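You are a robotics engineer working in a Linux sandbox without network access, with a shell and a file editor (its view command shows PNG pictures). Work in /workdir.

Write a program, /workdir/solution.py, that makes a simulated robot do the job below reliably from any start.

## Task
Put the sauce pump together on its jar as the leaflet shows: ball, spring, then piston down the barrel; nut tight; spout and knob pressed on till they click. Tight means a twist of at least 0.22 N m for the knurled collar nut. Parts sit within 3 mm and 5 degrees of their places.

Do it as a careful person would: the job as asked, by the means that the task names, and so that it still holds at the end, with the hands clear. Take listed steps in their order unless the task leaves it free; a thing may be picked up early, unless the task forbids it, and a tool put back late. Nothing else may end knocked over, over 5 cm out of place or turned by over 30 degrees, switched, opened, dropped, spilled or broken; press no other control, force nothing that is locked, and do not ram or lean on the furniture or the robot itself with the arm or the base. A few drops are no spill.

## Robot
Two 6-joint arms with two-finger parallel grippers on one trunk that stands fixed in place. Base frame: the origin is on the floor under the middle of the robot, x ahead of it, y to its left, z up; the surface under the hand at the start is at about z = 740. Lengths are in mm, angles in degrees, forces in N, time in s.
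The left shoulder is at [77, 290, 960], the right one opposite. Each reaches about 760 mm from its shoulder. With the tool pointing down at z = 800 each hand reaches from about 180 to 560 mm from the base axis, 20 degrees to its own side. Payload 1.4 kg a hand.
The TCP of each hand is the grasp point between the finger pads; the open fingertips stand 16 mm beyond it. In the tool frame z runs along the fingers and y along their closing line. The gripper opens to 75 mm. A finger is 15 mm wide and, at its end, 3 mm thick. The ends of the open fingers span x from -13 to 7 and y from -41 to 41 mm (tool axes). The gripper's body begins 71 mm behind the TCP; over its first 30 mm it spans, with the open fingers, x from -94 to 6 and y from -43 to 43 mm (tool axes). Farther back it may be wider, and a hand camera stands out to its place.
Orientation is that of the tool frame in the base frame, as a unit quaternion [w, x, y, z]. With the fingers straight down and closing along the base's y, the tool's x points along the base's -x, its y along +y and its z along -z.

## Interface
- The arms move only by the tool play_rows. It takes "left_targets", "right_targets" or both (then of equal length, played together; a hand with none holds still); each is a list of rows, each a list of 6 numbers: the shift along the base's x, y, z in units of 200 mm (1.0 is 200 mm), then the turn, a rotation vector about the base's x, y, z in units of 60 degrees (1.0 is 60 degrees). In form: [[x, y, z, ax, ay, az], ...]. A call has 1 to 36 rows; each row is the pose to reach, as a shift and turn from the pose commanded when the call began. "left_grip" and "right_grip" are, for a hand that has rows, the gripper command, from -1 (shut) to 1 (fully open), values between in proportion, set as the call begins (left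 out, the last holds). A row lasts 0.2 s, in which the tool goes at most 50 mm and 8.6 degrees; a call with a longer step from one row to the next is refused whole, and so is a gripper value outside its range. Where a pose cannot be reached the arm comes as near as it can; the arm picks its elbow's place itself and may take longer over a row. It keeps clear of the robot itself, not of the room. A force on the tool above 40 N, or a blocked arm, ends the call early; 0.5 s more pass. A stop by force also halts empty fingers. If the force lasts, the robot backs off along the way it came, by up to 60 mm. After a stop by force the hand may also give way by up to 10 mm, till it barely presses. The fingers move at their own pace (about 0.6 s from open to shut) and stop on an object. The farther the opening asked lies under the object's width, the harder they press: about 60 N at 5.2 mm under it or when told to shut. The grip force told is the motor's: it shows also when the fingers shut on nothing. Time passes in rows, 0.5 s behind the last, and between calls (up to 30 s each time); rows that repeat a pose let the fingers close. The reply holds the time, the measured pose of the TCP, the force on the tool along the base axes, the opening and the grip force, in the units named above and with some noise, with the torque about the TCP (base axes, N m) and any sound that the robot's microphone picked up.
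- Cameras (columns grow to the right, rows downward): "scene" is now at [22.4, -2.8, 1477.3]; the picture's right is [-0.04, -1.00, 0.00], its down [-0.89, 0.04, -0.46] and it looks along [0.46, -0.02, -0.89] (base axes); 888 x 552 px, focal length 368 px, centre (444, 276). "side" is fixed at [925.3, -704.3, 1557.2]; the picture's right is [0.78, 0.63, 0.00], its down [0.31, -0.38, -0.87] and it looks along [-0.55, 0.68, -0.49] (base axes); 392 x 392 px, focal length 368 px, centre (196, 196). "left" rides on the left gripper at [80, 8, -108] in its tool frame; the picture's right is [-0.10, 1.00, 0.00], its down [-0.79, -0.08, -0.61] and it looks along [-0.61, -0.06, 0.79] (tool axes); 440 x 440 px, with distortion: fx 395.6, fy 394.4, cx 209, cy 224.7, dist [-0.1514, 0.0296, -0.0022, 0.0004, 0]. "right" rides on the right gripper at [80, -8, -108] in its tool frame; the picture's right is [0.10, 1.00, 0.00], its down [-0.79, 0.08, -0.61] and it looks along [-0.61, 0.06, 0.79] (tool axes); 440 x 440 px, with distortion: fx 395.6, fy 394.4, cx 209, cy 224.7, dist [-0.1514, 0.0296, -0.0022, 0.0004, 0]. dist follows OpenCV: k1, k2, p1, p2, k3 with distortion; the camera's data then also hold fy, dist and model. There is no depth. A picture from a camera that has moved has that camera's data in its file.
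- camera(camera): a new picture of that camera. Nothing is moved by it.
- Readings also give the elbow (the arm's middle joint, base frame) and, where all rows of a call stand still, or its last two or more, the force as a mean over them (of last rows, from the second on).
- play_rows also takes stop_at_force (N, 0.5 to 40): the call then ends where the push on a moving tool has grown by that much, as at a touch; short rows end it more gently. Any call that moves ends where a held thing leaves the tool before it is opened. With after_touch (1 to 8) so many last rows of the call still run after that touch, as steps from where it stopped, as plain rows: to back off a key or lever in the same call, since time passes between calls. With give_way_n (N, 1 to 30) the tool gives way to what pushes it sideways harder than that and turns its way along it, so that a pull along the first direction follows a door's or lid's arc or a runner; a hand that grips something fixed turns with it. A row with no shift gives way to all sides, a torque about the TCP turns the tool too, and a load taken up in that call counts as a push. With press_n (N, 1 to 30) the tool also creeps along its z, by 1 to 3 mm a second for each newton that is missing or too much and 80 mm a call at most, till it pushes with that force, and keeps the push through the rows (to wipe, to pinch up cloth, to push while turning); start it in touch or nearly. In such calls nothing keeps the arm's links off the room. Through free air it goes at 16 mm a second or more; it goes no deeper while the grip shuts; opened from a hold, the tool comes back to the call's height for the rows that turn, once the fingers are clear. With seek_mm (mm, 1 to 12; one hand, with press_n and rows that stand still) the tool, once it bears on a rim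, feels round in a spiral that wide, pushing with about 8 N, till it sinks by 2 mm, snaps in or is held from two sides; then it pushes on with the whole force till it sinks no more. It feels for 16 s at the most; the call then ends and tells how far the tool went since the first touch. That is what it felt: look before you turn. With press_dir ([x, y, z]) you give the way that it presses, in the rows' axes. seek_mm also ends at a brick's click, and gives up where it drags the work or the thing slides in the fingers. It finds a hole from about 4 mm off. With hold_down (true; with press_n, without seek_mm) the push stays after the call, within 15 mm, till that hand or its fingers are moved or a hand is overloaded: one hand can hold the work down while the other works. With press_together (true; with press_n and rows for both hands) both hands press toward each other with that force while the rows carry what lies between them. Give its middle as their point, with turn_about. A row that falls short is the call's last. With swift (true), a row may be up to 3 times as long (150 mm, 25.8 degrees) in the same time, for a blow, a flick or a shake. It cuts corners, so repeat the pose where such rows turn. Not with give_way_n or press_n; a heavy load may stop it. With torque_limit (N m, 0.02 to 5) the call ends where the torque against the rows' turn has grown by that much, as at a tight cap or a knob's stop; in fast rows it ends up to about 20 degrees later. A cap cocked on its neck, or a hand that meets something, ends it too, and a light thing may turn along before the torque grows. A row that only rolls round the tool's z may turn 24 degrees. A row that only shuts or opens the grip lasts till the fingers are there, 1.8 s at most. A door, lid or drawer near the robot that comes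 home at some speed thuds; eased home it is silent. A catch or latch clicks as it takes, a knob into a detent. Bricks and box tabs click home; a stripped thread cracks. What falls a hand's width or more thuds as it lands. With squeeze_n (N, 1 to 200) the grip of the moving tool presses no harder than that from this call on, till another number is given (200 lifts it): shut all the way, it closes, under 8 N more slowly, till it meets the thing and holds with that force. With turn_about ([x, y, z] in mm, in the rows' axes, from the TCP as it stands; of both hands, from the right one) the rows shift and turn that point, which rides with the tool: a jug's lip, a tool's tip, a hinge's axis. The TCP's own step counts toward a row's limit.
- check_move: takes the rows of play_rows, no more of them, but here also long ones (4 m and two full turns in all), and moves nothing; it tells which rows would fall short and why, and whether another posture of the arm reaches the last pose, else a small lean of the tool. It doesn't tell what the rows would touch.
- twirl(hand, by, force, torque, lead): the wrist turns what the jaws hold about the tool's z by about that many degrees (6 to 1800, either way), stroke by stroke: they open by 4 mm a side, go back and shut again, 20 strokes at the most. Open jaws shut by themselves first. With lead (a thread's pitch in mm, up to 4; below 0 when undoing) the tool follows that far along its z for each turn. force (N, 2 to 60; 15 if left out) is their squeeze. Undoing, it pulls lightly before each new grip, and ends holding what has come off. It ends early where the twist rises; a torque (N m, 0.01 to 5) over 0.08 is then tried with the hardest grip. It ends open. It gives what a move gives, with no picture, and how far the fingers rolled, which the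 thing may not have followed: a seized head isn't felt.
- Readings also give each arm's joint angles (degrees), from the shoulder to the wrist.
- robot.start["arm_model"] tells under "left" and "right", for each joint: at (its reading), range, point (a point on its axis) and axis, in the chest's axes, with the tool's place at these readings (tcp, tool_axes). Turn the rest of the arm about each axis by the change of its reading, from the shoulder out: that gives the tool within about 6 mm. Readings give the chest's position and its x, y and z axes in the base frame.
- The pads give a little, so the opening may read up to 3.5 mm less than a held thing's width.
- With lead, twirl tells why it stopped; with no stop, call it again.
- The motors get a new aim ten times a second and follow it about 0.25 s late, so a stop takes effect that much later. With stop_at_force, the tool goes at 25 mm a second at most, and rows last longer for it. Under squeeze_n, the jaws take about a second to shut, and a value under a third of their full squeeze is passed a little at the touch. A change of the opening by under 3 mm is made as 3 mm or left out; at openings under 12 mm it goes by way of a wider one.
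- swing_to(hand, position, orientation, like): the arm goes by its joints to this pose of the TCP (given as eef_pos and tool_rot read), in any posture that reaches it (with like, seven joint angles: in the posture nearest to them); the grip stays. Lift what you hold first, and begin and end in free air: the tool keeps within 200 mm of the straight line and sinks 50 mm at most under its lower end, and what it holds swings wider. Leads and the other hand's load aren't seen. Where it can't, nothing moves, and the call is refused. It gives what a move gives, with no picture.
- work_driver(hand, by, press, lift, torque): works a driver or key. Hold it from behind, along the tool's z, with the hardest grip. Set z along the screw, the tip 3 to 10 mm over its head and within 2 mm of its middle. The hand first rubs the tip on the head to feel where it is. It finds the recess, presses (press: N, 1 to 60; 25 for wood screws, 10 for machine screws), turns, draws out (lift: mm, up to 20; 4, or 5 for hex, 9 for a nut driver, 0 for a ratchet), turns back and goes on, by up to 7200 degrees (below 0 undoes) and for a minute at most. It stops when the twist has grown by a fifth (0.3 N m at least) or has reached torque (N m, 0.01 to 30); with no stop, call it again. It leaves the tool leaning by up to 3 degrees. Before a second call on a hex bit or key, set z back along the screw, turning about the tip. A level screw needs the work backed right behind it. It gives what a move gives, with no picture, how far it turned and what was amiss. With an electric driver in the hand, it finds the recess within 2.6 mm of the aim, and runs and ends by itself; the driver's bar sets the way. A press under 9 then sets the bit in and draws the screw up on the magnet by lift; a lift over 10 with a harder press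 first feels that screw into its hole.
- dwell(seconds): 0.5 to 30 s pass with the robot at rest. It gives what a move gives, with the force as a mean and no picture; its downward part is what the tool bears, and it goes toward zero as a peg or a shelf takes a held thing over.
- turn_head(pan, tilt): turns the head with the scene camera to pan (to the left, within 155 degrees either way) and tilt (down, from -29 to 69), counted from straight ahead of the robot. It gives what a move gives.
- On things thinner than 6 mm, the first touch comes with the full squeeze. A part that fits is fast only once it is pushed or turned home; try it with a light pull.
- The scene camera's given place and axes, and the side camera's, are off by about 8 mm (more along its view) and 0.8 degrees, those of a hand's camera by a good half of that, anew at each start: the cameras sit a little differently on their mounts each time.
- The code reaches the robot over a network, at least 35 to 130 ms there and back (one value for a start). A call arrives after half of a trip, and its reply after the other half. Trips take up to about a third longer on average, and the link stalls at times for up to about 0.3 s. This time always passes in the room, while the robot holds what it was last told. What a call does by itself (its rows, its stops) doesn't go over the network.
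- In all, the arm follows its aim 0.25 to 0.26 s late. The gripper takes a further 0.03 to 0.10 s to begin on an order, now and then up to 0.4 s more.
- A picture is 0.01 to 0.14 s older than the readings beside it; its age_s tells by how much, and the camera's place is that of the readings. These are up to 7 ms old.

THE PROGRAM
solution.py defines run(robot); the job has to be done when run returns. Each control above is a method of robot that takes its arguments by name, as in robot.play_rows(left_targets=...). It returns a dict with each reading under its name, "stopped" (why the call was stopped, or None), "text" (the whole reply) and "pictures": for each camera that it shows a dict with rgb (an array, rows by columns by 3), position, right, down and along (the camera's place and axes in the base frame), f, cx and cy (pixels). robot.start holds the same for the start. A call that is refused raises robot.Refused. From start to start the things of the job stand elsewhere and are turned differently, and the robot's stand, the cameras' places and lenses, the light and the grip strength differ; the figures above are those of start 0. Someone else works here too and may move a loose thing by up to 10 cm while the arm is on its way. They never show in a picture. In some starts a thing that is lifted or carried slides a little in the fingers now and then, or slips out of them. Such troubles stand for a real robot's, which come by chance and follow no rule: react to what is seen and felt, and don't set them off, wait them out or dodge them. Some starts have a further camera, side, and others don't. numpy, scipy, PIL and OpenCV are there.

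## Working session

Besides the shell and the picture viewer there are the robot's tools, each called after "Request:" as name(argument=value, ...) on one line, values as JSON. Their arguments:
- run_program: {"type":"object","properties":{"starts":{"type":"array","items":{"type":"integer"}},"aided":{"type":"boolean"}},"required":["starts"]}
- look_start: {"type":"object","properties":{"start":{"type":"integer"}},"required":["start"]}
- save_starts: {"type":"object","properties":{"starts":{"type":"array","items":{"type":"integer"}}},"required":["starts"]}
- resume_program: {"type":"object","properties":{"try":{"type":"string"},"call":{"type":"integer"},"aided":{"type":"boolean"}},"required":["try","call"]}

Start 0 reads:
time_s: 0.0
left_eef_pos: [309.2, 127.9, 998.0]
left_tool_rot: [0.002, 0.0, 1.0, 0.002]
left_ft_force: [-1.0, 0.3, 0.3]
left_moment: [-0.04, 0.02, -0.01]
left_finger_gap: 75.0
left_finger_force: 0.0
left_joint angles: [30.5, 15.1, 0.0, 83.3, 81.5, 90.3, 30.5]
left_elbow: [136.0, 255.1, 1214.9]
right_eef_pos: [273.2, -443.7, 995.6]
right_tool_rot: [-0.001, 0.001, 1.0, -0.006]
right_ft_force: [0.0, -0.4, -1.5]
right_moment: [-0.02, 0.01, -0.02]
right_finger_gap: 75.0
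right_finger_force: 0.0
right_joint angles: [-28.8, 4.7, 0.0, 96.2, 78.8, 90.7, -28.7]
right_elbow: [96.0, -319.9, 1222.9]
chest position: [0.0, -0.1, 960.1]
chest axes: [[1.0, 0.0004, 0.0], [-0.0004, 1.0, 0.0], [0.0, 0.0, 1.0]]
head pan, tilt: [-2.4, 62.6]
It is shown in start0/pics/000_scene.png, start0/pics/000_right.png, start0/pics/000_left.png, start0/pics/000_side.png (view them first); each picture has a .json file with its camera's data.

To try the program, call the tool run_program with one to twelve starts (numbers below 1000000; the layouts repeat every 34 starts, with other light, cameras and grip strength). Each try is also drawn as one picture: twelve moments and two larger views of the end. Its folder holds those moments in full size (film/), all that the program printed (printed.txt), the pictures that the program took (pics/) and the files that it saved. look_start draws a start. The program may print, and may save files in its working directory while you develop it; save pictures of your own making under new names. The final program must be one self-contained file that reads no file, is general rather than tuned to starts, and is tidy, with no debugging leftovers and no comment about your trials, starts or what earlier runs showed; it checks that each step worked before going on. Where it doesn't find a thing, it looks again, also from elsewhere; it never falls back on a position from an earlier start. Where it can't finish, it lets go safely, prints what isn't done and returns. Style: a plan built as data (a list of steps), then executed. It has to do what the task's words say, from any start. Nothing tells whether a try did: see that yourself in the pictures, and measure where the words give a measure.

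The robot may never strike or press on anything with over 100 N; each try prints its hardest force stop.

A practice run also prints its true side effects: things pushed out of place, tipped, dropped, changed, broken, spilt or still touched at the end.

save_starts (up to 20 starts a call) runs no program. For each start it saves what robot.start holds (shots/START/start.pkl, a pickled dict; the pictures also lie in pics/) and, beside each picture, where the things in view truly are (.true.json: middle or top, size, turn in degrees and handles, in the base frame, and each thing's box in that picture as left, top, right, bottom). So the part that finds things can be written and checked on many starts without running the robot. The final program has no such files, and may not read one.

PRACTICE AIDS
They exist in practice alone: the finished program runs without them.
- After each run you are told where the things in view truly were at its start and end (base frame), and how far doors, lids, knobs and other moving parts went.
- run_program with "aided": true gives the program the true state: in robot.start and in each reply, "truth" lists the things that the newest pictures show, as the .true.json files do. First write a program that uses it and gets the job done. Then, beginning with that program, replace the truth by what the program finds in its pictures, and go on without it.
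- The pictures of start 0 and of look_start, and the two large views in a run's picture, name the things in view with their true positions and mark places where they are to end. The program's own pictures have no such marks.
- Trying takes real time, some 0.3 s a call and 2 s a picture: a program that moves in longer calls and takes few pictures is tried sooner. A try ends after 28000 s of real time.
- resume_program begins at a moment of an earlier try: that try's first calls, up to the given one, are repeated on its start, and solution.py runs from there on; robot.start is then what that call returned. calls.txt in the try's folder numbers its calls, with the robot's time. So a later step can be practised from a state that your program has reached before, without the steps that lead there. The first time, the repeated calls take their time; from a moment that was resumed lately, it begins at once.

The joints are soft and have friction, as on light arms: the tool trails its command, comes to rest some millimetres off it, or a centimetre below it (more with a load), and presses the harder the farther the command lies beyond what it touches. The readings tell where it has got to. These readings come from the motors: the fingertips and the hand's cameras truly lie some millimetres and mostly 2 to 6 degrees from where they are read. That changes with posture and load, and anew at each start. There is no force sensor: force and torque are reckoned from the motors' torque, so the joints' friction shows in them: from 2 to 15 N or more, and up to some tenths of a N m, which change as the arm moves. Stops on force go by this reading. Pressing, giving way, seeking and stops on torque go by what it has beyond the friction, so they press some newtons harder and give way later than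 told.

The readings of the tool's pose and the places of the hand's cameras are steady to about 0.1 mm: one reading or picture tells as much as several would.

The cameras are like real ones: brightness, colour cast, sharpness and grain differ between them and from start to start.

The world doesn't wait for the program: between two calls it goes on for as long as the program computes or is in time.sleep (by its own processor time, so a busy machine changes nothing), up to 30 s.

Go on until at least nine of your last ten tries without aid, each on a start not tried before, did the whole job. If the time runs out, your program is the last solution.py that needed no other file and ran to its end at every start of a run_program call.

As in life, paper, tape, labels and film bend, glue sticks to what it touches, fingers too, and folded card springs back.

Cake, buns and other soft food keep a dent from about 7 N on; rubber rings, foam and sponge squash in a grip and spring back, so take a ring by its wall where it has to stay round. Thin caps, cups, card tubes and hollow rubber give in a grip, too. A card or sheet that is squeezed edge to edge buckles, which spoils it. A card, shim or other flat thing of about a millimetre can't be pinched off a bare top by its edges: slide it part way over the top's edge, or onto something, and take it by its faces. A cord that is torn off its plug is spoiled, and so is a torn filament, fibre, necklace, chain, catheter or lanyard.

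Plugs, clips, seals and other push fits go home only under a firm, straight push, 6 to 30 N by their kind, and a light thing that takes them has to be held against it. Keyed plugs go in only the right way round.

```bash
cd /workdir; ls -laR . | head -50; for f in start0/pics/*.json; do echo $f; cat $f; echo; done; nproc; free -g; python3 --version; pip list 2>/dev/null
```

```text
.:
total 16
drwxr-xr-x  4 agent agent 4096 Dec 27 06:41 .
drwxr-xr-x 22 root  root  4096 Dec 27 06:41 ..
drwxr-xr-x  2 agent agent 4096 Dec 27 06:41 pics
drwxr-xr-x  3 agent agent 4096 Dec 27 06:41 start0

./pics:
total 8
drwxr-xr-x 2 agent agent 4096 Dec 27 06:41 .
drwxr-xr-x 4 agent agent 4096 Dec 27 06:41 ..

./start0:
total 12
drwxr-xr-x 3 agent agent 4096 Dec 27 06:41 .
drwxr-xr-x 4 agent agent 4096 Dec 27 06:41 ..
drwxr-xr-x 2 agent agent 4096 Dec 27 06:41 pics

./start0/pics:
total 1348
drwxr-xr-x 2 agent agent   4096 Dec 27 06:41 .
drwxr-xr-x 3 agent agent   4096 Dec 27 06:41 ..
-rw-r--r-- 1 agent agent    275 Jan  1  1970 000_left.json
-rw-r--r-- 1 agent agent 254579 Jan  1  1970 000_left.png
-rw-r--r-- 1 agent agent    277 Jan  1  1970 000_right.json
-rw-r--r-- 1 agent agent 229837 Jan  1  1970 000_right.png
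-rw-r--r-- 1 agent agent    195 Jan  1  1970 000_scene.json
-rw-r--r-- 1 agent agent 600659 Jan  1  1970 000_scene.png
-rw-r--r-- 1 agent agent    195 Jan  1  1970 000_side.json
-rw-r--r-- 1 agent agent 259296 Jan  1  1970 000_side.png
start0/pics/000_left.json
{"position": [228.7, 135.6, 1106.3], "right": [0.0976, 0.9952, 0.0044], "down": [0.7856, -0.0797, 0.6136], "along": [0.611, -0.0564, -0.7897], "f": 395.6, "cx": 209.0, "cy": 224.7, "fy": 394.4, "dist": [-0.1514, 0.0296, -0.0022, 0.0004, 0], "model": "radial", "age_s": 0.024}
start0/pics/000_right.json
{"position": [193.3, -449.8, 1103.8], "right": [-0.0961, 0.9953, -0.0122], "down": [0.7889, 0.0836, 0.6087], "along": [0.6069, 0.0488, -0.7932], "f": 395.6, "cx": 209.0, "cy": 224.7, "fy": 394.4, "dist": [-0.1514, 0.0296, -0.0022, 0.0004, 0], "model": "radial", "age_s": 0.028}
start0/pics/000_scene.json
{"position": [22.4, -2.8, 1477.3], "right": [-0.0409, -0.9992, 0.0], "down": [-0.8873, 0.0363, -0.4597], "along": [0.4594, -0.0188, -0.8881], "f": 368.3, "cx": 444.0, "cy": 276.0, "age_s": 0.033}
start0/pics/000_side.json
{"position": [925.3, -704.3, 1557.2], "right": [0.7799, 0.6259, 0.0], "down": [0.3051, -0.3802, -0.8731], "along": [-0.5465, 0.681, -0.4875], "f": 367.6, "cx": 196.0, "cy": 196.0, "age_s": 0.038}
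2
               total        used        free      shared  buff/cache   available
Mem:               3           0           3           0           0           3
Swap:              0           0           0
Python 3.13.15
```

View /workdir/start0/pics/000_scene.png

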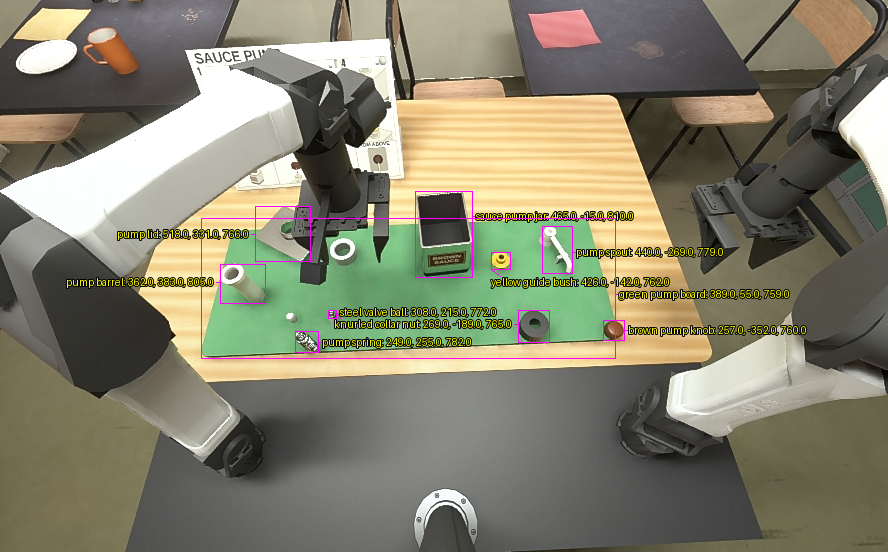

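View /workdir/start0/pics/000_right.png

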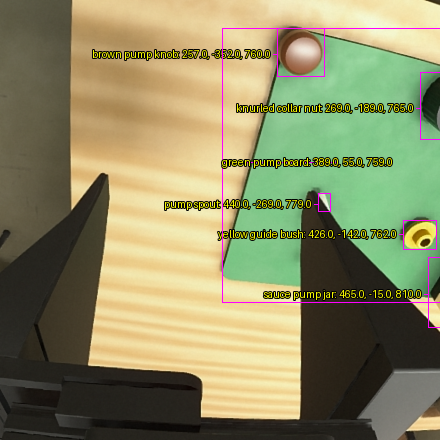

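View /workdir/start0/pics/000_left.png

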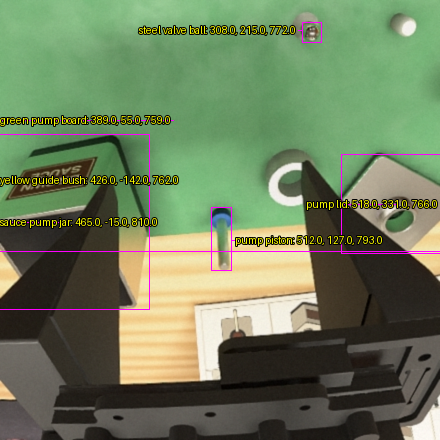

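View /workdir/start0/pics/000_side.png

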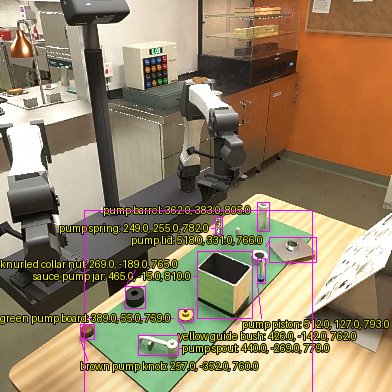

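Request:
save_starts(starts=[0,1,2,3,4,5,6,7,8,9,10,11,12,13,14,15,16,17,18,19])

```text
shots/0: start.pkl, pics/000_scene.true.json, pics/000_right.true.json, pics/000_left.true.json, pics/000_side.true.json
shots/1: start.pkl, pics/000_scene.true.json, pics/000_right.true.json, pics/000_left.true.json, pics/000_side.true.json
shots/2: start.pkl, pics/000_scene.true.json, pics/000_right.true.json, pics/000_left.true.json, pics/000_side.true.json
shots/3: start.pkl, pics/000_scene.true.json, pics/000_right.true.json, pics/000_left.true.json, pics/000_side.true.json
shots/4: start.pkl, pics/000_scene.true.json, pics/000_right.true.json, pics/000_left.true.json, pics/000_side.true.json
shots/5: start.pkl, pics/000_scene.true.json, pics/000_right.true.json, pics/000_left.true.json, pics/000_side.true.json
shots/6: start.pkl, pics/000_scene.true.json, pics/000_right.true.json, pics/000_left.true.json, pics/000_side.true.json
shots/7: start.pkl, pics/000_scene.true.json, pics/000_right.true.json, pics/000_left.true.json, pics/000_side.true.json
shots/8: start.pkl, pics/000_scene.true.json, pics/000_right.true.json, pics/000_left.true.json, pics/000_side.true.json
shots/9: start.pkl, pics/000_scene.true.json, pics/000_right.true.json, pics/000_left.true.json, pics/000_side.true.json
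shots/10: start.pkl, pics/000_scene.true.json, pics/000_right.true.json, pics/000_left.true.json, pics/000_side.true.json
shots/11: start.pkl, pics/000_scene.true.json, pics/000_right.true.json, pics/000_left.true.json, pics/000_side.true.json
shots/12: start.pkl, pics/000_scene.true.json, pics/000_right.true.json, pics/000_left.true.json, pics/000_side.true.json
shots/13: start.pkl, pics/000_scene.true.json, pics/000_right.true.json, pics/000_left.true.json, pics/000_side.true.json
shots/14: start.pkl, pics/000_scene.true.json, pics/000_right.true.json, pics/000_left.true.json, pics/000_side.true.json
shots/15: start.pkl, pics/000_scene.true.json, pics/000_right.true.json, pics/000_left.true.json, pics/000_side.true.json
shots/16: start.pkl, pics/000_scene.true.json, pics/000_right.true.json, pics/000_left.true.json, pics/000_side.true.json
shots/17: start.pkl, pics/000_scene.true.json, pics/000_right.true.json, pics/000_left.true.json, pics/000_side.true.json
shots/18: start.pkl, pics/000_scene.true.json, pics/000_right.true.json, pics/000_left.true.json, pics/000_side.true.json
shots/19: start.pkl, pics/000_scene.true.json, pics/000_right.true.json, pics/000_left.true.json, pics/000_side.true.json
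```

```bash
cd /workdir; ls -R shots | head -40; python3 -c "
import numpy, scipy, cv2, PIL; print(numpy.__version__, scipy.__version__, cv2.__version__, PIL.__version__)"; python3 -c "import matplotlib" ; python3 -c "import torch"; python3 -c "import sklearn"; which gcc cc g++
```

```text
shots:
0
1
10
11
12
13
14
15
16
17
18
19
2
3
4
5
6
7
8
9

shots/0:
pics
start.pkl

shots/0/pics:
000_left.json
000_left.png
000_left.true.json
000_right.json
000_right.png
000_right.true.json
000_scene.json
000_scene.png
000_scene.true.json
000_side.json
000_side.png
000_side.true.json

2.3.5 1.16.1 4.12.0 12.3.0Traceback (most recent call last):
  File "<string>", line 1, in <module>
    import matplotlib
ModuleNotFoundError: No module named 'matplotlib'
Traceback (most recent call last):
  File "<string>", line 1, in <module>
    import torch
ModuleNotFoundError: No module named 'torch'
Traceback (most recent call last):
  File "<string>", line 1, in <module>
    import sklearn
ModuleNotFoundError: No module named 'sklearn'
which: no gcc in (/usr/local/sbin:/usr/local/bin:/usr/sbin:/usr/bin:/sbin:/bin)
which: no cc in (/usr/local/sbin:/usr/local/bin:/usr/sbin:/usr/bin:/sbin:/bin)
which: no g++ in (/usr/local/sbin:/usr/local/bin:/usr/sbin:/usr/bin:/sbin:/bin)
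```

Request:
save_starts(starts=[20,21,22,23,24,25,26,27,28,29,30,31,32,33])

```text
shots/20: start.pkl, pics/000_scene.true.json, pics/000_right.true.json, pics/000_left.true.json, pics/000_side.true.json
shots/21: start.pkl, pics/000_scene.true.json, pics/000_right.true.json, pics/000_left.true.json, pics/000_side.true.json
shots/22: start.pkl, pics/000_scene.true.json, pics/000_right.true.json, pics/000_left.true.json, pics/000_side.true.json
shots/23: start.pkl, pics/000_scene.true.json, pics/000_right.true.json, pics/000_left.true.json, pics/000_side.true.json
shots/24: start.pkl, pics/000_scene.true.json, pics/000_right.true.json, pics/000_left.true.json, pics/000_side.true.json
shots/25: start.pkl, pics/000_scene.true.json, pics/000_right.true.json, pics/000_left.true.json, pics/000_side.true.json
shots/26: start.pkl, pics/000_scene.true.json, pics/000_right.true.json, pics/000_left.true.json, pics/000_side.true.json
shots/27: start.pkl, pics/000_scene.true.json, pics/000_right.true.json, pics/000_left.true.json, pics/000_side.true.json
shots/28: start.pkl, pics/000_scene.true.json, pics/000_right.true.json, pics/000_left.true.json, pics/000_side.true.json
shots/29: start.pkl, pics/000_scene.true.json, pics/000_right.true.json, pics/000_left.true.json, pics/000_side.true.json
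shots/30: start.pkl, pics/000_scene.true.json, pics/000_right.true.json, pics/000_left.true.json, pics/000_side.true.json
shots/31: start.pkl, pics/000_scene.true.json, pics/000_right.true.json, pics/000_left.true.json, pics/000_side.true.json
shots/32: start.pkl, pics/000_scene.true.json, pics/000_right.true.json, pics/000_left.true.json, pics/000_side.true.json
shots/33: start.pkl, pics/000_scene.true.json, pics/000_right.true.json, pics/000_left.true.json, pics/000_side.true.json
```

```bash
cd /workdir; cat shots/0/pics/000_scene.true.json; echo; cat shots/0/pics/000_left.true.json; echo; python3 -c "
import pickle
d=pickle.load(open('shots/0/start.pkl','rb'))
for k,v in d.items():
    if k=='pictures':
        for c,p in v.items(): print(c,{a:(b if a!='rgb' else b.shape) for a,b in p.items()})
    else: print(k,repr(v))
"
```

```text
{"time_s": 0.0, "things": [{"name": "sauce pump jar", "centre": [465.0, -15.0, 810.0], "size": [100.0, 130.0, 120.0], "yaw": -85.0, "tilt": 0, "foot_top_z": [750.0, 870.0], "box": [415, 191, 472, 277]}, {"name": "pump lid", "centre": [518.0, 331.0, 766.0], "size": [104.0, 134.0, 32.0], "yaw": 149.0, "tilt": 0, "foot_top_z": [750.0, 782.0], "box": [255, 206, 310, 261]}, {"name": "pump barrel", "centre": [362.0, 383.0, 805.0], "size": [42.0, 42.0, 110.0], "yaw": 107.0, "tilt": 0, "foot_top_z": [750.0, 860.0], "box": [220, 264, 265, 303]}, {"name": "steel valve ball", "centre": [308.0, 215.0, 772.0], "size": [15.0, 15.0, 15.0], "yaw": -90.0, "tilt": 0, "foot_top_z": [765.0, 780.0], "box": [328, 310, 336, 318]}, {"name": "pump spring", "centre": [249.0, 255.0, 782.0], "size": [23.0, 22.0, 64.0], "yaw": 58.0, "tilt": 0, "foot_top_z": [750.0, 814.0], "box": [295, 331, 318, 352]}, {"name": "pump piston", "centre": [512.0, 127.0, 793.0], "size":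 [24.0, 24.0, 87.0], "yaw": 74.0, "tilt": 0, "foot_top_z": [750.0, 837.0]}, {"name": "yellow guide bush", "centre": [426.0, -142.0, 762.0], "size": [41.0, 41.0, 24.0], "yaw": 41.0, "tilt": 0, "foot_top_z": [750.0, 774.0], "box": [491, 252, 510, 269]}, {"name": "knurled collar nut", "centre": [269.0, -189.0, 765.0], "size": [56.0, 56.0, 31.0], "yaw": -61.0, "tilt": 0, "foot_top_z": [750.0, 781.0], "box": [518, 310, 549, 342]}, {"name": "pump spout", "centre": [440.0, -269.0, 779.0], "size": [26.0, 110.0, 40.0], "yaw": -70.0, "tilt": 0, "foot_top_z": [758.0, 799.0], "box": [542, 226, 572, 273]}, {"name": "brown pump knob", "centre": [257.0, -352.0, 760.0], "size": [36.0, 36.0, 20.0], "yaw": -46.0, "tilt": 0, "foot_top_z": [750.0, 770.0], "box": [603, 320, 624, 340]}, {"name": "green pump board", "centre": [389.0, 55.0, 759.0], "size": [840.0, 300.0, 38.0], "yaw": -90.0, "tilt": 0, "foot_top_z": [740.0, 778.0], "box": [201, 218, 615, 358]}]}
{"time_s": 0.0, "things": [{"name": "sauce pump jar", "centre": [465.0, -15.0, 810.0], "size": [100.0, 130.0, 120.0], "yaw": -85.0, "tilt": 0, "foot_top_z": [750.0, 870.0], "box": [-14, 134, 149, 309]}, {"name": "pump lid", "centre": [518.0, 331.0, 766.0], "size": [104.0, 134.0, 32.0], "yaw": 149.0, "tilt": 0, "foot_top_z": [750.0, 782.0], "box": [341, 154, 452, 253]}, {"name": "pump barrel", "centre": [362.0, 383.0, 805.0], "size": [42.0, 42.0, 110.0], "yaw": 107.0, "tilt": 0, "foot_top_z": [750.0, 860.0]}, {"name": "steel valve ball", "centre": [308.0, 215.0, 772.0], "size": [15.0, 15.0, 15.0], "yaw": -90.0, "tilt": 0, "foot_top_z": [765.0, 780.0], "box": [302, 22, 321, 42]}, {"name": "pump spring", "centre": [249.0, 255.0, 782.0], "size": [23.0, 22.0, 64.0], "yaw": 58.0, "tilt": 0, "foot_top_z": [750.0, 814.0]}, {"name": "pump piston",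 "centre": [512.0, 127.0, 793.0], "size": [24.0, 24.0, 87.0], "yaw": 74.0, "tilt": 0, "foot_top_z": [750.0, 837.0], "box": [211, 207, 231, 270]}, {"name": "yellow guide bush", "centre": [426.0, -142.0, 762.0], "size": [41.0, 41.0, 24.0], "yaw": 41.0, "tilt": 0, "foot_top_z": [750.0, 774.0], "box": [-34, 161, -5, 195]}, {"name": "knurled collar nut", "centre": [269.0, -189.0, 765.0], "size": [56.0, 56.0, 31.0], "yaw": -61.0, "tilt": 0, "foot_top_z": [750.0, 781.0]}, {"name": "pump spout", "centre": [440.0, -269.0, 779.0], "size": [26.0, 110.0, 40.0], "yaw": -70.0, "tilt": 0, "foot_top_z": [758.0, 799.0]}, {"name": "brown pump knob", "centre": [257.0, -352.0, 760.0], "size": [36.0, 36.0, 20.0], "yaw": -46.0, "tilt": 0, "foot_top_z": [750.0, 770.0]}, {"name": "green pump board", "centre": [389.0, 55.0, 759.0], "size": [840.0, 300.0, 38.0], "yaw": -90.0, "tilt": 0, "foot_top_z": [740.0, 778.0], "box": [-34, -7, 452, 251]}]}
stopped None
text 'time_s: 0.0\nleft_eef_pos: [309.2, 127.9, 998.0]\nleft_tool_rot: [0.002, 0.0, 1.0, 0.002]\nleft_ft_force: [-1.0, 0.3, 0.3]\nleft_moment: [-0.04, 0.02, -0.01]\nleft_finger_gap: 75.0\nleft_finger_force: 0.0\nleft_joint angles: [30.5, 15.1, 0.0, 83.3, 81.5, 90.3, 30.5]\nleft_elbow: [136.0, 255.1, 1214.9]\nright_eef_pos: [273.2, -443.7, 995.6]\nright_tool_rot: [-0.001, 0.001, 1.0, -0.006]\nright_ft_force: [0.0, -0.4, -1.5]\nright_moment: [-0.02, 0.01, -0.02]\nright_finger_gap: 75.0\nright_finger_force: 0.0\nright_joint angles: [-28.8, 4.7, 0.0, 96.2, 78.8, 90.7, -28.7]\nright_elbow: [96.0, -319.9, 1222.9]\nchest position: [0.0, -0.1, 960.1]\nchest axes: [[1.0, 0.0004, 0.0], [-0.0004, 1.0, 0.0], [0.0, 0.0, 1.0]]\nhead pan, tilt: [-2.4, 62.6]'
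time_s 0.0
left_eef_pos [309.2, 127.9, 998.0]
left_tool_rot [0.002, 0.0, 1.0, 0.002]
left_ft_force [-1.0, 0.3, 0.3]
left_moment [-0.04, 0.02, -0.01]
left_finger_gap 75.0
left_finger_force 0.0
left_joint angles [30.5, 15.1, 0.0, 83.3, 81.5, 90.3, 30.5]
left_elbow [136.0, 255.1, 1214.9]
right_eef_pos [273.2, -443.7, 995.6]
right_tool_rot [-0.001, 0.001, 1.0, -0.006]
right_ft_force [0.0, -0.4, -1.5]
right_moment [-0.02, 0.01, -0.02]
right_finger_gap 75.0
right_finger_force 0.0
right_joint angles [-28.8, 4.7, 0.0, 96.2, 78.8, 90.7, -28.7]
right_elbow [96.0, -319.9, 1222.9]
chest position [0.0, -0.1, 960.1]
chest axes [[1.0, 0.0004, 0.0], [-0.0004, 1.0, 0.0], [0.0, 0.0, 1.0]]
head pan, tilt [-2.4, 62.6]
scene {'position': array([  22.4,   -2.8, 1477.3]), 'right': array([-0.0409, -0.9992,  0.    ]), 'down': array([-0.8873,  0.0363, -0.4597]), 'along': array([ 0.4594, -0.0188, -0.8881]), 'f': 368.3, 'cx': 444.0, 'cy': 276.0, 'age_s': 0.033, 'rgb': (552, 888, 3)}
right {'position': array([ 193.3, -449.8, 1103.8]), 'right': array([-0.0961,  0.9953, -0.0122]), 'down': array([0.7889, 0.0836, 0.6087]), 'along': array([ 0.6069,  0.0488, -0.7932]), 'f': 395.6, 'cx': 209.0, 'cy': 224.7, 'fy': 394.4, 'dist': array([-0.1514,  0.0296, -0.0022,  0.0004,  0.    ]), 'model': 'radial', 'age_s': 0.028, 'rgb': (440, 440, 3)}
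left {'position': array([ 228.7,  135.6, 1106.3]), 'right': array([0.0976, 0.9952, 0.0044]), 'down': array([ 0.7856, -0.0797,  0.6136]), 'along': array([ 0.611 , -0.0564, -0.7897]), 'f': 395.6, 'cx': 209.0, 'cy': 224.7, 'fy': 394.4, 'dist': array([-0.1514,  0.0296, -0.0022,  0.0004,  0.    ]), 'model': 'radial', 'age_s': 0.024, 'rgb': (440, 440, 3)}
side {'position': array([ 925.3, -704.3, 1557.2]), 'right': array([0.7799, 0.6259, 0.    ]), 'down': array([ 0.3051, -0.3802, -0.8731]), 'along': array([-0.5465,  0.681 , -0.4875]), 'f': 367.6, 'cx': 196.0, 'cy': 196.0, 'age_s': 0.038, 'rgb': (392, 392, 3)}
arm_model {'left': {'at': [30.54, 15.08, 0.0, 83.32, 81.53, 90.3, 30.51], 'range': [[-148.0, 173.0], [-88.0, 118.0], [0.0, 0.0], [2.0, 175.0], [-88.0, 88.0], [2.0, 178.0], [-118.0, 118.0]], 'point': [[60.0, 300.0, -40.9], [77.2, 289.8, 0.0], [77.2, 289.8, 0.0], [136.4, 254.9, 254.9], [352.7, 127.3, 278.4], [386.8, 107.2, 204.5], [352.9, 127.4, 169.1]], 'axis': [[0.0, 0.0, -1.0], [0.5081, 0.8613, 0.0], [0.0, 0.0, 0.0], [0.5081, 0.8613, 0.0], [0.5081, 0.8613, 0.0], [0.8613, -0.5081, 0.0011], [-0.0037, -0.004, 1.0]], 'slides': [False, False, False, False, False, False, False], 'tcp': [309.4, 128.0, 38.0], 'tool_axes': [[-1.0, 0.0004, -0.0037], [0.0004, 1.0, 0.004], [0.0037, 0.004, -1.0]]}, 'right': {'at': [-28.83, 4.67, 0.0, 96.21, 78.85, 90.68, -28.73], 'range': [[-148.0, 173.0], [-88.0, 118.0], [0.0, 0.0], [2.0, 175.0], [-88.0, 88.0], [2.0, 178.0], [-118.0, 118.0]], 'point': [[60.0, -300.0, -40.9], [77.5, -309.6, 0.0], [77.5, -309.6, 0.0], [96.4, -320.0, 263.1], [317.1, -441.5, 275.8], [351.9, -460.7, 202.0], [317.3, -442.1, 166.5]], 'axis': [[0.0, 0.0, 1.0], [0.4823, 0.876, 0.0], [0.0, 0.0, 0.0], [0.4823, 0.876, 0.0], [0.4823, 0.876, 0.0], [-0.876, 0.4823, -0.0047], [-0.0016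, -0.0126, -0.9999]], 'slides': [False, False, False, False, False, False, False], 'tcp': [273.1, -443.7, 35.6], 'tool_axes': [[-1.0, 0.0018, 0.0016], [0.0018, 0.9999, -0.0126], [-0.0016, -0.0126, -0.9999]]}}
```

```bash
cd /workdir; mkdir -p v; cat > montage.py <<'E'
import sys
from PIL import Image, ImageDraw
def mont(files, out, cols, scale=1.0, crop=None, labels=None):
    ims=[]
    for i,f in enumerate(files):
        im=Image.open(f).convert('RGB') if isinstance(f,str) else Image.fromarray(f)
        if crop: im=im.crop(crop)
        if scale!=1: im=im.resize((int(im.width*scale),int(im.height*scale)),Image.LANCZOS)
        d=ImageDraw.Draw(im); d.text((3,3),str(labels[i]) if labels else (f[-28:] if isinstance(f,str) else str(i)),fill=(255,255,0))
        ims.append(im)
    w=max(i.width for i in ims);h=max(i.height for i in ims)
    rows=(len(ims)+cols-1)//cols
    M=Image.new('RGB',(w*cols,h*rows))
    for k,im in enumerate(ims): M.paste(im,((k%cols)*w,(k//cols)*h))
    M.save(out)
E
python3 -c "
from montage import *
for b in range(3):
    r=list(range(b*12,min(34,b*12+12)))
    mont([f'shots/{i}/pics/000_scene.png' for i in r],f'v/sc{b}.png',3,1.0,(130,20,760,420),r)
"
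python3 - <<'E'
import json,pickle,glob
for i in range(34):
    T={}
    for f in glob.glob(f'/workdir/shots/{i}/pics/*.true.json'):
        for t in json.load(open(f))['things']: T[t['name']]=t
    d=pickle.load(open(f'/workdir/shots/{i}/start.pkl','rb'))
    print(i,[k for k in ('scene','side','left','right') if k in d], d['left_eef_pos'],d['right_eef_pos'],d['chest position'],d['head pan, tilt'])
    for n,t in T.items(): print('    ',n,t['centre'],t['size'],t['yaw'],t['tilt'],t['foot_top_z']) if i<4 else None
E
```

```text
0 [] [309.2, 127.9, 998.0] [273.2, -443.7, 995.6] [0.0, -0.1, 960.1] [-2.4, 62.6]
     sauce pump jar [465.0, -15.0, 810.0] [100.0, 130.0, 120.0] -85.0 0 [750.0, 870.0]
     pump lid [518.0, 331.0, 766.0] [104.0, 134.0, 32.0] 149.0 0 [750.0, 782.0]
     pump barrel [362.0, 383.0, 805.0] [42.0, 42.0, 110.0] 107.0 0 [750.0, 860.0]
     steel valve ball [308.0, 215.0, 772.0] [15.0, 15.0, 15.0] -90.0 0 [765.0, 780.0]
     pump spring [249.0, 255.0, 782.0] [23.0, 22.0, 64.0] 58.0 0 [750.0, 814.0]
     pump piston [512.0, 127.0, 793.0] [24.0, 24.0, 87.0] 74.0 0 [750.0, 837.0]
     yellow guide bush [426.0, -142.0, 762.0] [41.0, 41.0, 24.0] 41.0 0 [750.0, 774.0]
     knurled collar nut [269.0, -189.0, 765.0] [56.0, 56.0, 31.0] -61.0 0 [750.0, 781.0]
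     pump spout [440.0, -269.0, 779.0] [26.0, 110.0, 40.0] -70.0 0 [758.0, 799.0]
     brown pump knob [257.0, -352.0, 760.0] [36.0, 36.0, 20.0] -46.0 0 [750.0, 770.0]
     green pump board [389.0, 55.0, 759.0] [840.0, 300.0, 38.0] -90.0 0 [740.0, 778.0]
1 [] [242.6, 483.3, 996.9] [310.3, -122.3, 998.0] [-0.0, 0.1, 960.1] [-0.8, 68.8]
     sauce pump jar [494.0, 118.0, 810.0] [100.0, 130.0, 120.0] -20.0 0 [750.0, 870.0]
     pump lid [382.0, 474.0, 766.0] [104.0, 134.0, 32.0] 40.0 0 [750.0, 782.0]
     pump barrel [531.0, 254.0, 805.0] [42.0, 42.0, 110.0] -53.0 0 [750.0, 860.0]
     steel valve ball [309.0, 260.0, 772.0] [15.0, 15.0, 15.0] -87.0 0 [765.0, 780.0]
     pump spring [280.0, 64.0, 782.0] [23.0, 22.0, 64.0] 38.0 0 [750.0, 814.0]
     pump piston [371.0, 225.0, 793.0] [24.0, 24.0, 87.0] -99.0 0 [750.0, 837.0]
     yellow guide bush [278.0, -59.0, 762.0] [41.0, 41.0, 24.0] 31.0 0 [750.0, 774.0]
     knurled collar nut [291.0, -289.0, 765.0] [56.0, 56.0, 31.0] 108.0 0 [750.0, 781.0]
     pump spout [462.0, -218.0, 779.0] [26.0, 110.0, 40.0] -67.0 0 [758.0, 799.0]
     brown pump knob [510.0, -284.0, 760.0] [36.0, 36.0, 20.0] -28.0 0 [750.0, 770.0]
     green pump board [397.0, 104.0, 759.0] [840.0, 300.0, 38.0] -87.0 0 [740.0, 778.0]
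2 [] [323.6, 359.0, 997.9] [307.5, -301.5, 998.0] [0.2, -0.0, 960.1] [15.0, 64.5]
     sauce pump jar [298.0, 121.0, 810.0] [100.0, 130.0, 120.0] -17.0 0 [750.0, 870.0]
     pump lid [478.0, 456.0, 766.0] [104.0, 134.0, 32.0] -99.0 0 [750.0, 782.0]
     pump barrel [220.0, 304.0, 805.0] [42.0, 42.0, 110.0] -90.0 0 [750.0, 860.0]
     steel valve ball [278.0, 283.0, 772.0] [15.0, 15.0, 15.0] -87.0 0 [765.0, 780.0]
     pump spring [328.0, 328.0, 782.0] [23.0, 22.0, 64.0] -166.0 0 [750.0, 814.0]
     pump piston [373.0, -1.0, 793.0] [24.0, 24.0, 87.0] 114.0 0 [750.0, 837.0]
     yellow guide bush [475.0, 149.0, 762.0] [41.0, 41.0, 24.0] 178.0 0 [750.0, 774.0]
     knurled collar nut [257.0, -120.0, 765.0] [56.0, 56.0, 31.0] 65.0 0 [750.0, 781.0]
     pump spout [431.0, -195.0, 779.0] [26.0, 110.0, 40.0] -67.0 0 [758.0, 799.0]
     brown pump knob [335.0, -111.0, 760.0] [36.0, 36.0, 20.0] -151.0 0 [750.0, 770.0]
     green pump board [365.0, 127.0, 759.0] [840.0, 300.0, 38.0] -87.0 0 [740.0, 778.0]
     sauce pump leaflet [718.0, 399.0, 873.0] [420.0, 193.0, 265.0] -77.0 0 [740.0, 1005.0]
3 [] [310.6, 242.0, 997.9] [305.8, -300.7, 997.4] [-0.0, 0.1, 960.0] [8.9, 63.3]
     sauce pump jar [432.0, 63.0, 810.0] [100.0, 130.0, 120.0] 80.0 0 [750.0, 870.0]
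     pump lid [440.0, 449.0, 766.0] [104.0, 134.0, 32.0] -30.0 0 [750.0, 782.0]
     pump barrel [273.0, 308.0, 805.0] [42.0, 42.0, 110.0] 137.0 0 [750.0, 860.0]
     steel valve ball [286.0, 253.0, 772.0] [15.0, 15.0, 15.0] -90.0 0 [765.0, 780.0]
     pump spring [307.0, 450.0, 782.0] [23.0, 22.0, 64.0] 59.0 0 [750.0, 814.0]
     pump piston [224.0, 31.0, 793.0] [24.0, 24.0, 87.0] 101.0 0 [750.0, 837.0]
     yellow guide bush [242.0, -45.0, 762.0] [41.0, 41.0, 24.0] -172.0 0 [750.0, 774.0]
     knurled collar nut [358.0, -139.0, 765.0] [56.0, 56.0, 31.0] 54.0 0 [750.0, 781.0]
     pump spout [417.0, -231.0, 779.0] [26.0, 110.0, 40.0] -70.0 0 [758.0, 799.0]
     brown pump knob [318.0, -225.0, 760.0] [36.0, 36.0, 20.0] -91.0 0 [750.0, 770.0]
     green pump board [366.0, 94.0, 759.0] [840.0, 300.0, 38.0] -90.0 0 [740.0, 778.0]
     sauce pump leaflet [709.0, 294.0, 873.0] [420.0, 193.0, 265.0] -75.0 0 [740.0, 1005.0]
4 [] [289.1, 271.9, 995.4] [272.2, -15.9, 998.1] [-0.0, -0.1, 959.9] [10.6, 62.3]
5 [] [247.0, 481.5, 995.8] [262.5, -76.4, 997.9] [0.1, -0.2, 960.1] [-0.6, 65.0]
6 [] [292.3, 160.4, 997.9] [258.4, -87.9, 996.8] [0.2, -0.0, 960.0] [4.6, 64.9]
7 [] [319.9, 317.3, 1019.5] [270.2, -32.5, 998.2] [-0.1, -0.1, 960.0] [4.8, 62.4]
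8 [] [244.1, 125.6, 1031.0] [265.9, -62.5, 998.1] [0.1, 0.2, 960.0] [13.9, 64.9]
9 [] [292.5, 158.8, 997.5] [262.5, -71.1, 997.5] [0.0, 0.1, 960.2] [4.5, 59.8]
10 [] [301.0, 142.2, 998.4] [281.5, -434.6, 995.9] [0.1, 0.1, 960.0] [3.2, 59.6]
11 [] [312.7, 119.2, 998.0] [292.0, -160.4, 997.8] [0.2, -0.2, 960.2] [-2.2, 59.7]
12 [] [242.1, 125.2, 1033.3] [298.1, -151.1, 1024.9] [0.0, 0.0, 960.2] [8.6, 59.4]
13 [] [256.5, 93.0, 998.0] [310.1, -121.1, 998.3] [0.2, -0.1, 959.9] [8.8, 63.2]
14 [] [257.2, 465.3, 996.5] [265.2, -456.3, 995.4] [-0.1, -0.0, 959.9] [-12.1, 50.1]
15 [] [256.1, 302.2, 997.3] [272.3, -9.1, 997.5] [0.0, -0.0, 960.0] [21.8, 63.5]
16 [] [284.8, 173.5, 997.8] [263.0, -69.7, 998.2] [-0.1, -0.0, 959.9] [13.8, 63.7]
17 [] [310.7, 122.8, 998.1] [294.4, -151.4, 998.0] [-0.2, -0.0, 960.1] [-9.0, 59.6]
18 [] [282.4, 431.7, 996.1] [236.1, -489.4, 1018.8] [0.0, 0.1, 959.9] [-11.1, 51.5]
19 [] [287.5, 422.1, 994.8] [315.0, -236.3, 997.9] [-0.0, -0.1, 960.0] [-8.3, 55.4]
20 [] [312.0, 119.0, 998.1] [255.3, -98.5, 1021.7] [0.2, 0.0, 960.1] [7.4, 62.6]
21 [] [253.1, 300.0, 996.5] [307.0, -302.4, 995.8] [-0.1, 0.0, 960.1] [25.3, 68.8]
22 [] [299.1, 144.9, 997.4] [310.3, -122.8, 997.9] [-0.0, -0.0, 960.0] [5.2, 59.5]
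23 [] [303.5, 139.5, 998.0] [305.7, -300.3, 997.1] [0.1, -0.0, 959.9] [-11.1, 65.3]
24 [] [268.3, 53.9, 998.2] [300.0, -151.6, 999.8] [0.0, -0.2, 960.1] [-9.7, 60.8]
25 [] [304.6, 139.8, 997.9] [267.8, -452.3, 995.2] [-0.1, 0.0, 959.9] [6.1, 61.0]
26 [] [285.8, 170.9, 1029.8] [267.0, -52.2, 998.0] [-0.1, 0.0, 959.9] [5.9, 60.2]
27 [] [310.1, 125.6, 998.1] [256.9, -90.8, 1028.6] [0.1, -0.1, 959.9] [7.5, 65.6]
28 [] [285.1, 172.5, 997.5] [276.0, -443.8, 1030.3] [-0.0, 0.0, 960.0] [8.0, 62.4]
29 [] [282.4, 178.2, 997.4] [266.1, -65.1, 997.6] [-0.1, 0.1, 959.9] [6.2, 65.8]
30 [] [310.9, 120.1, 998.3] [266.3, -454.3, 1020.4] [0.1, -0.0, 959.9] [10.0, 63.1]
31 [] [305.3, 131.9, 998.1] [275.6, -442.8, 997.0] [-0.1, 0.1, 960.1] [-3.3, 62.7]
32 [] [283.8, 270.5, 996.9] [297.0, -400.1, 996.2] [0.0, -0.0, 959.9] [3.1, 62.1]
33 [] [299.8, 144.7, 998.2] [272.6, -446.0, 995.1] [0.1, -0.2, 960.1] [5.0, 60.5]
```

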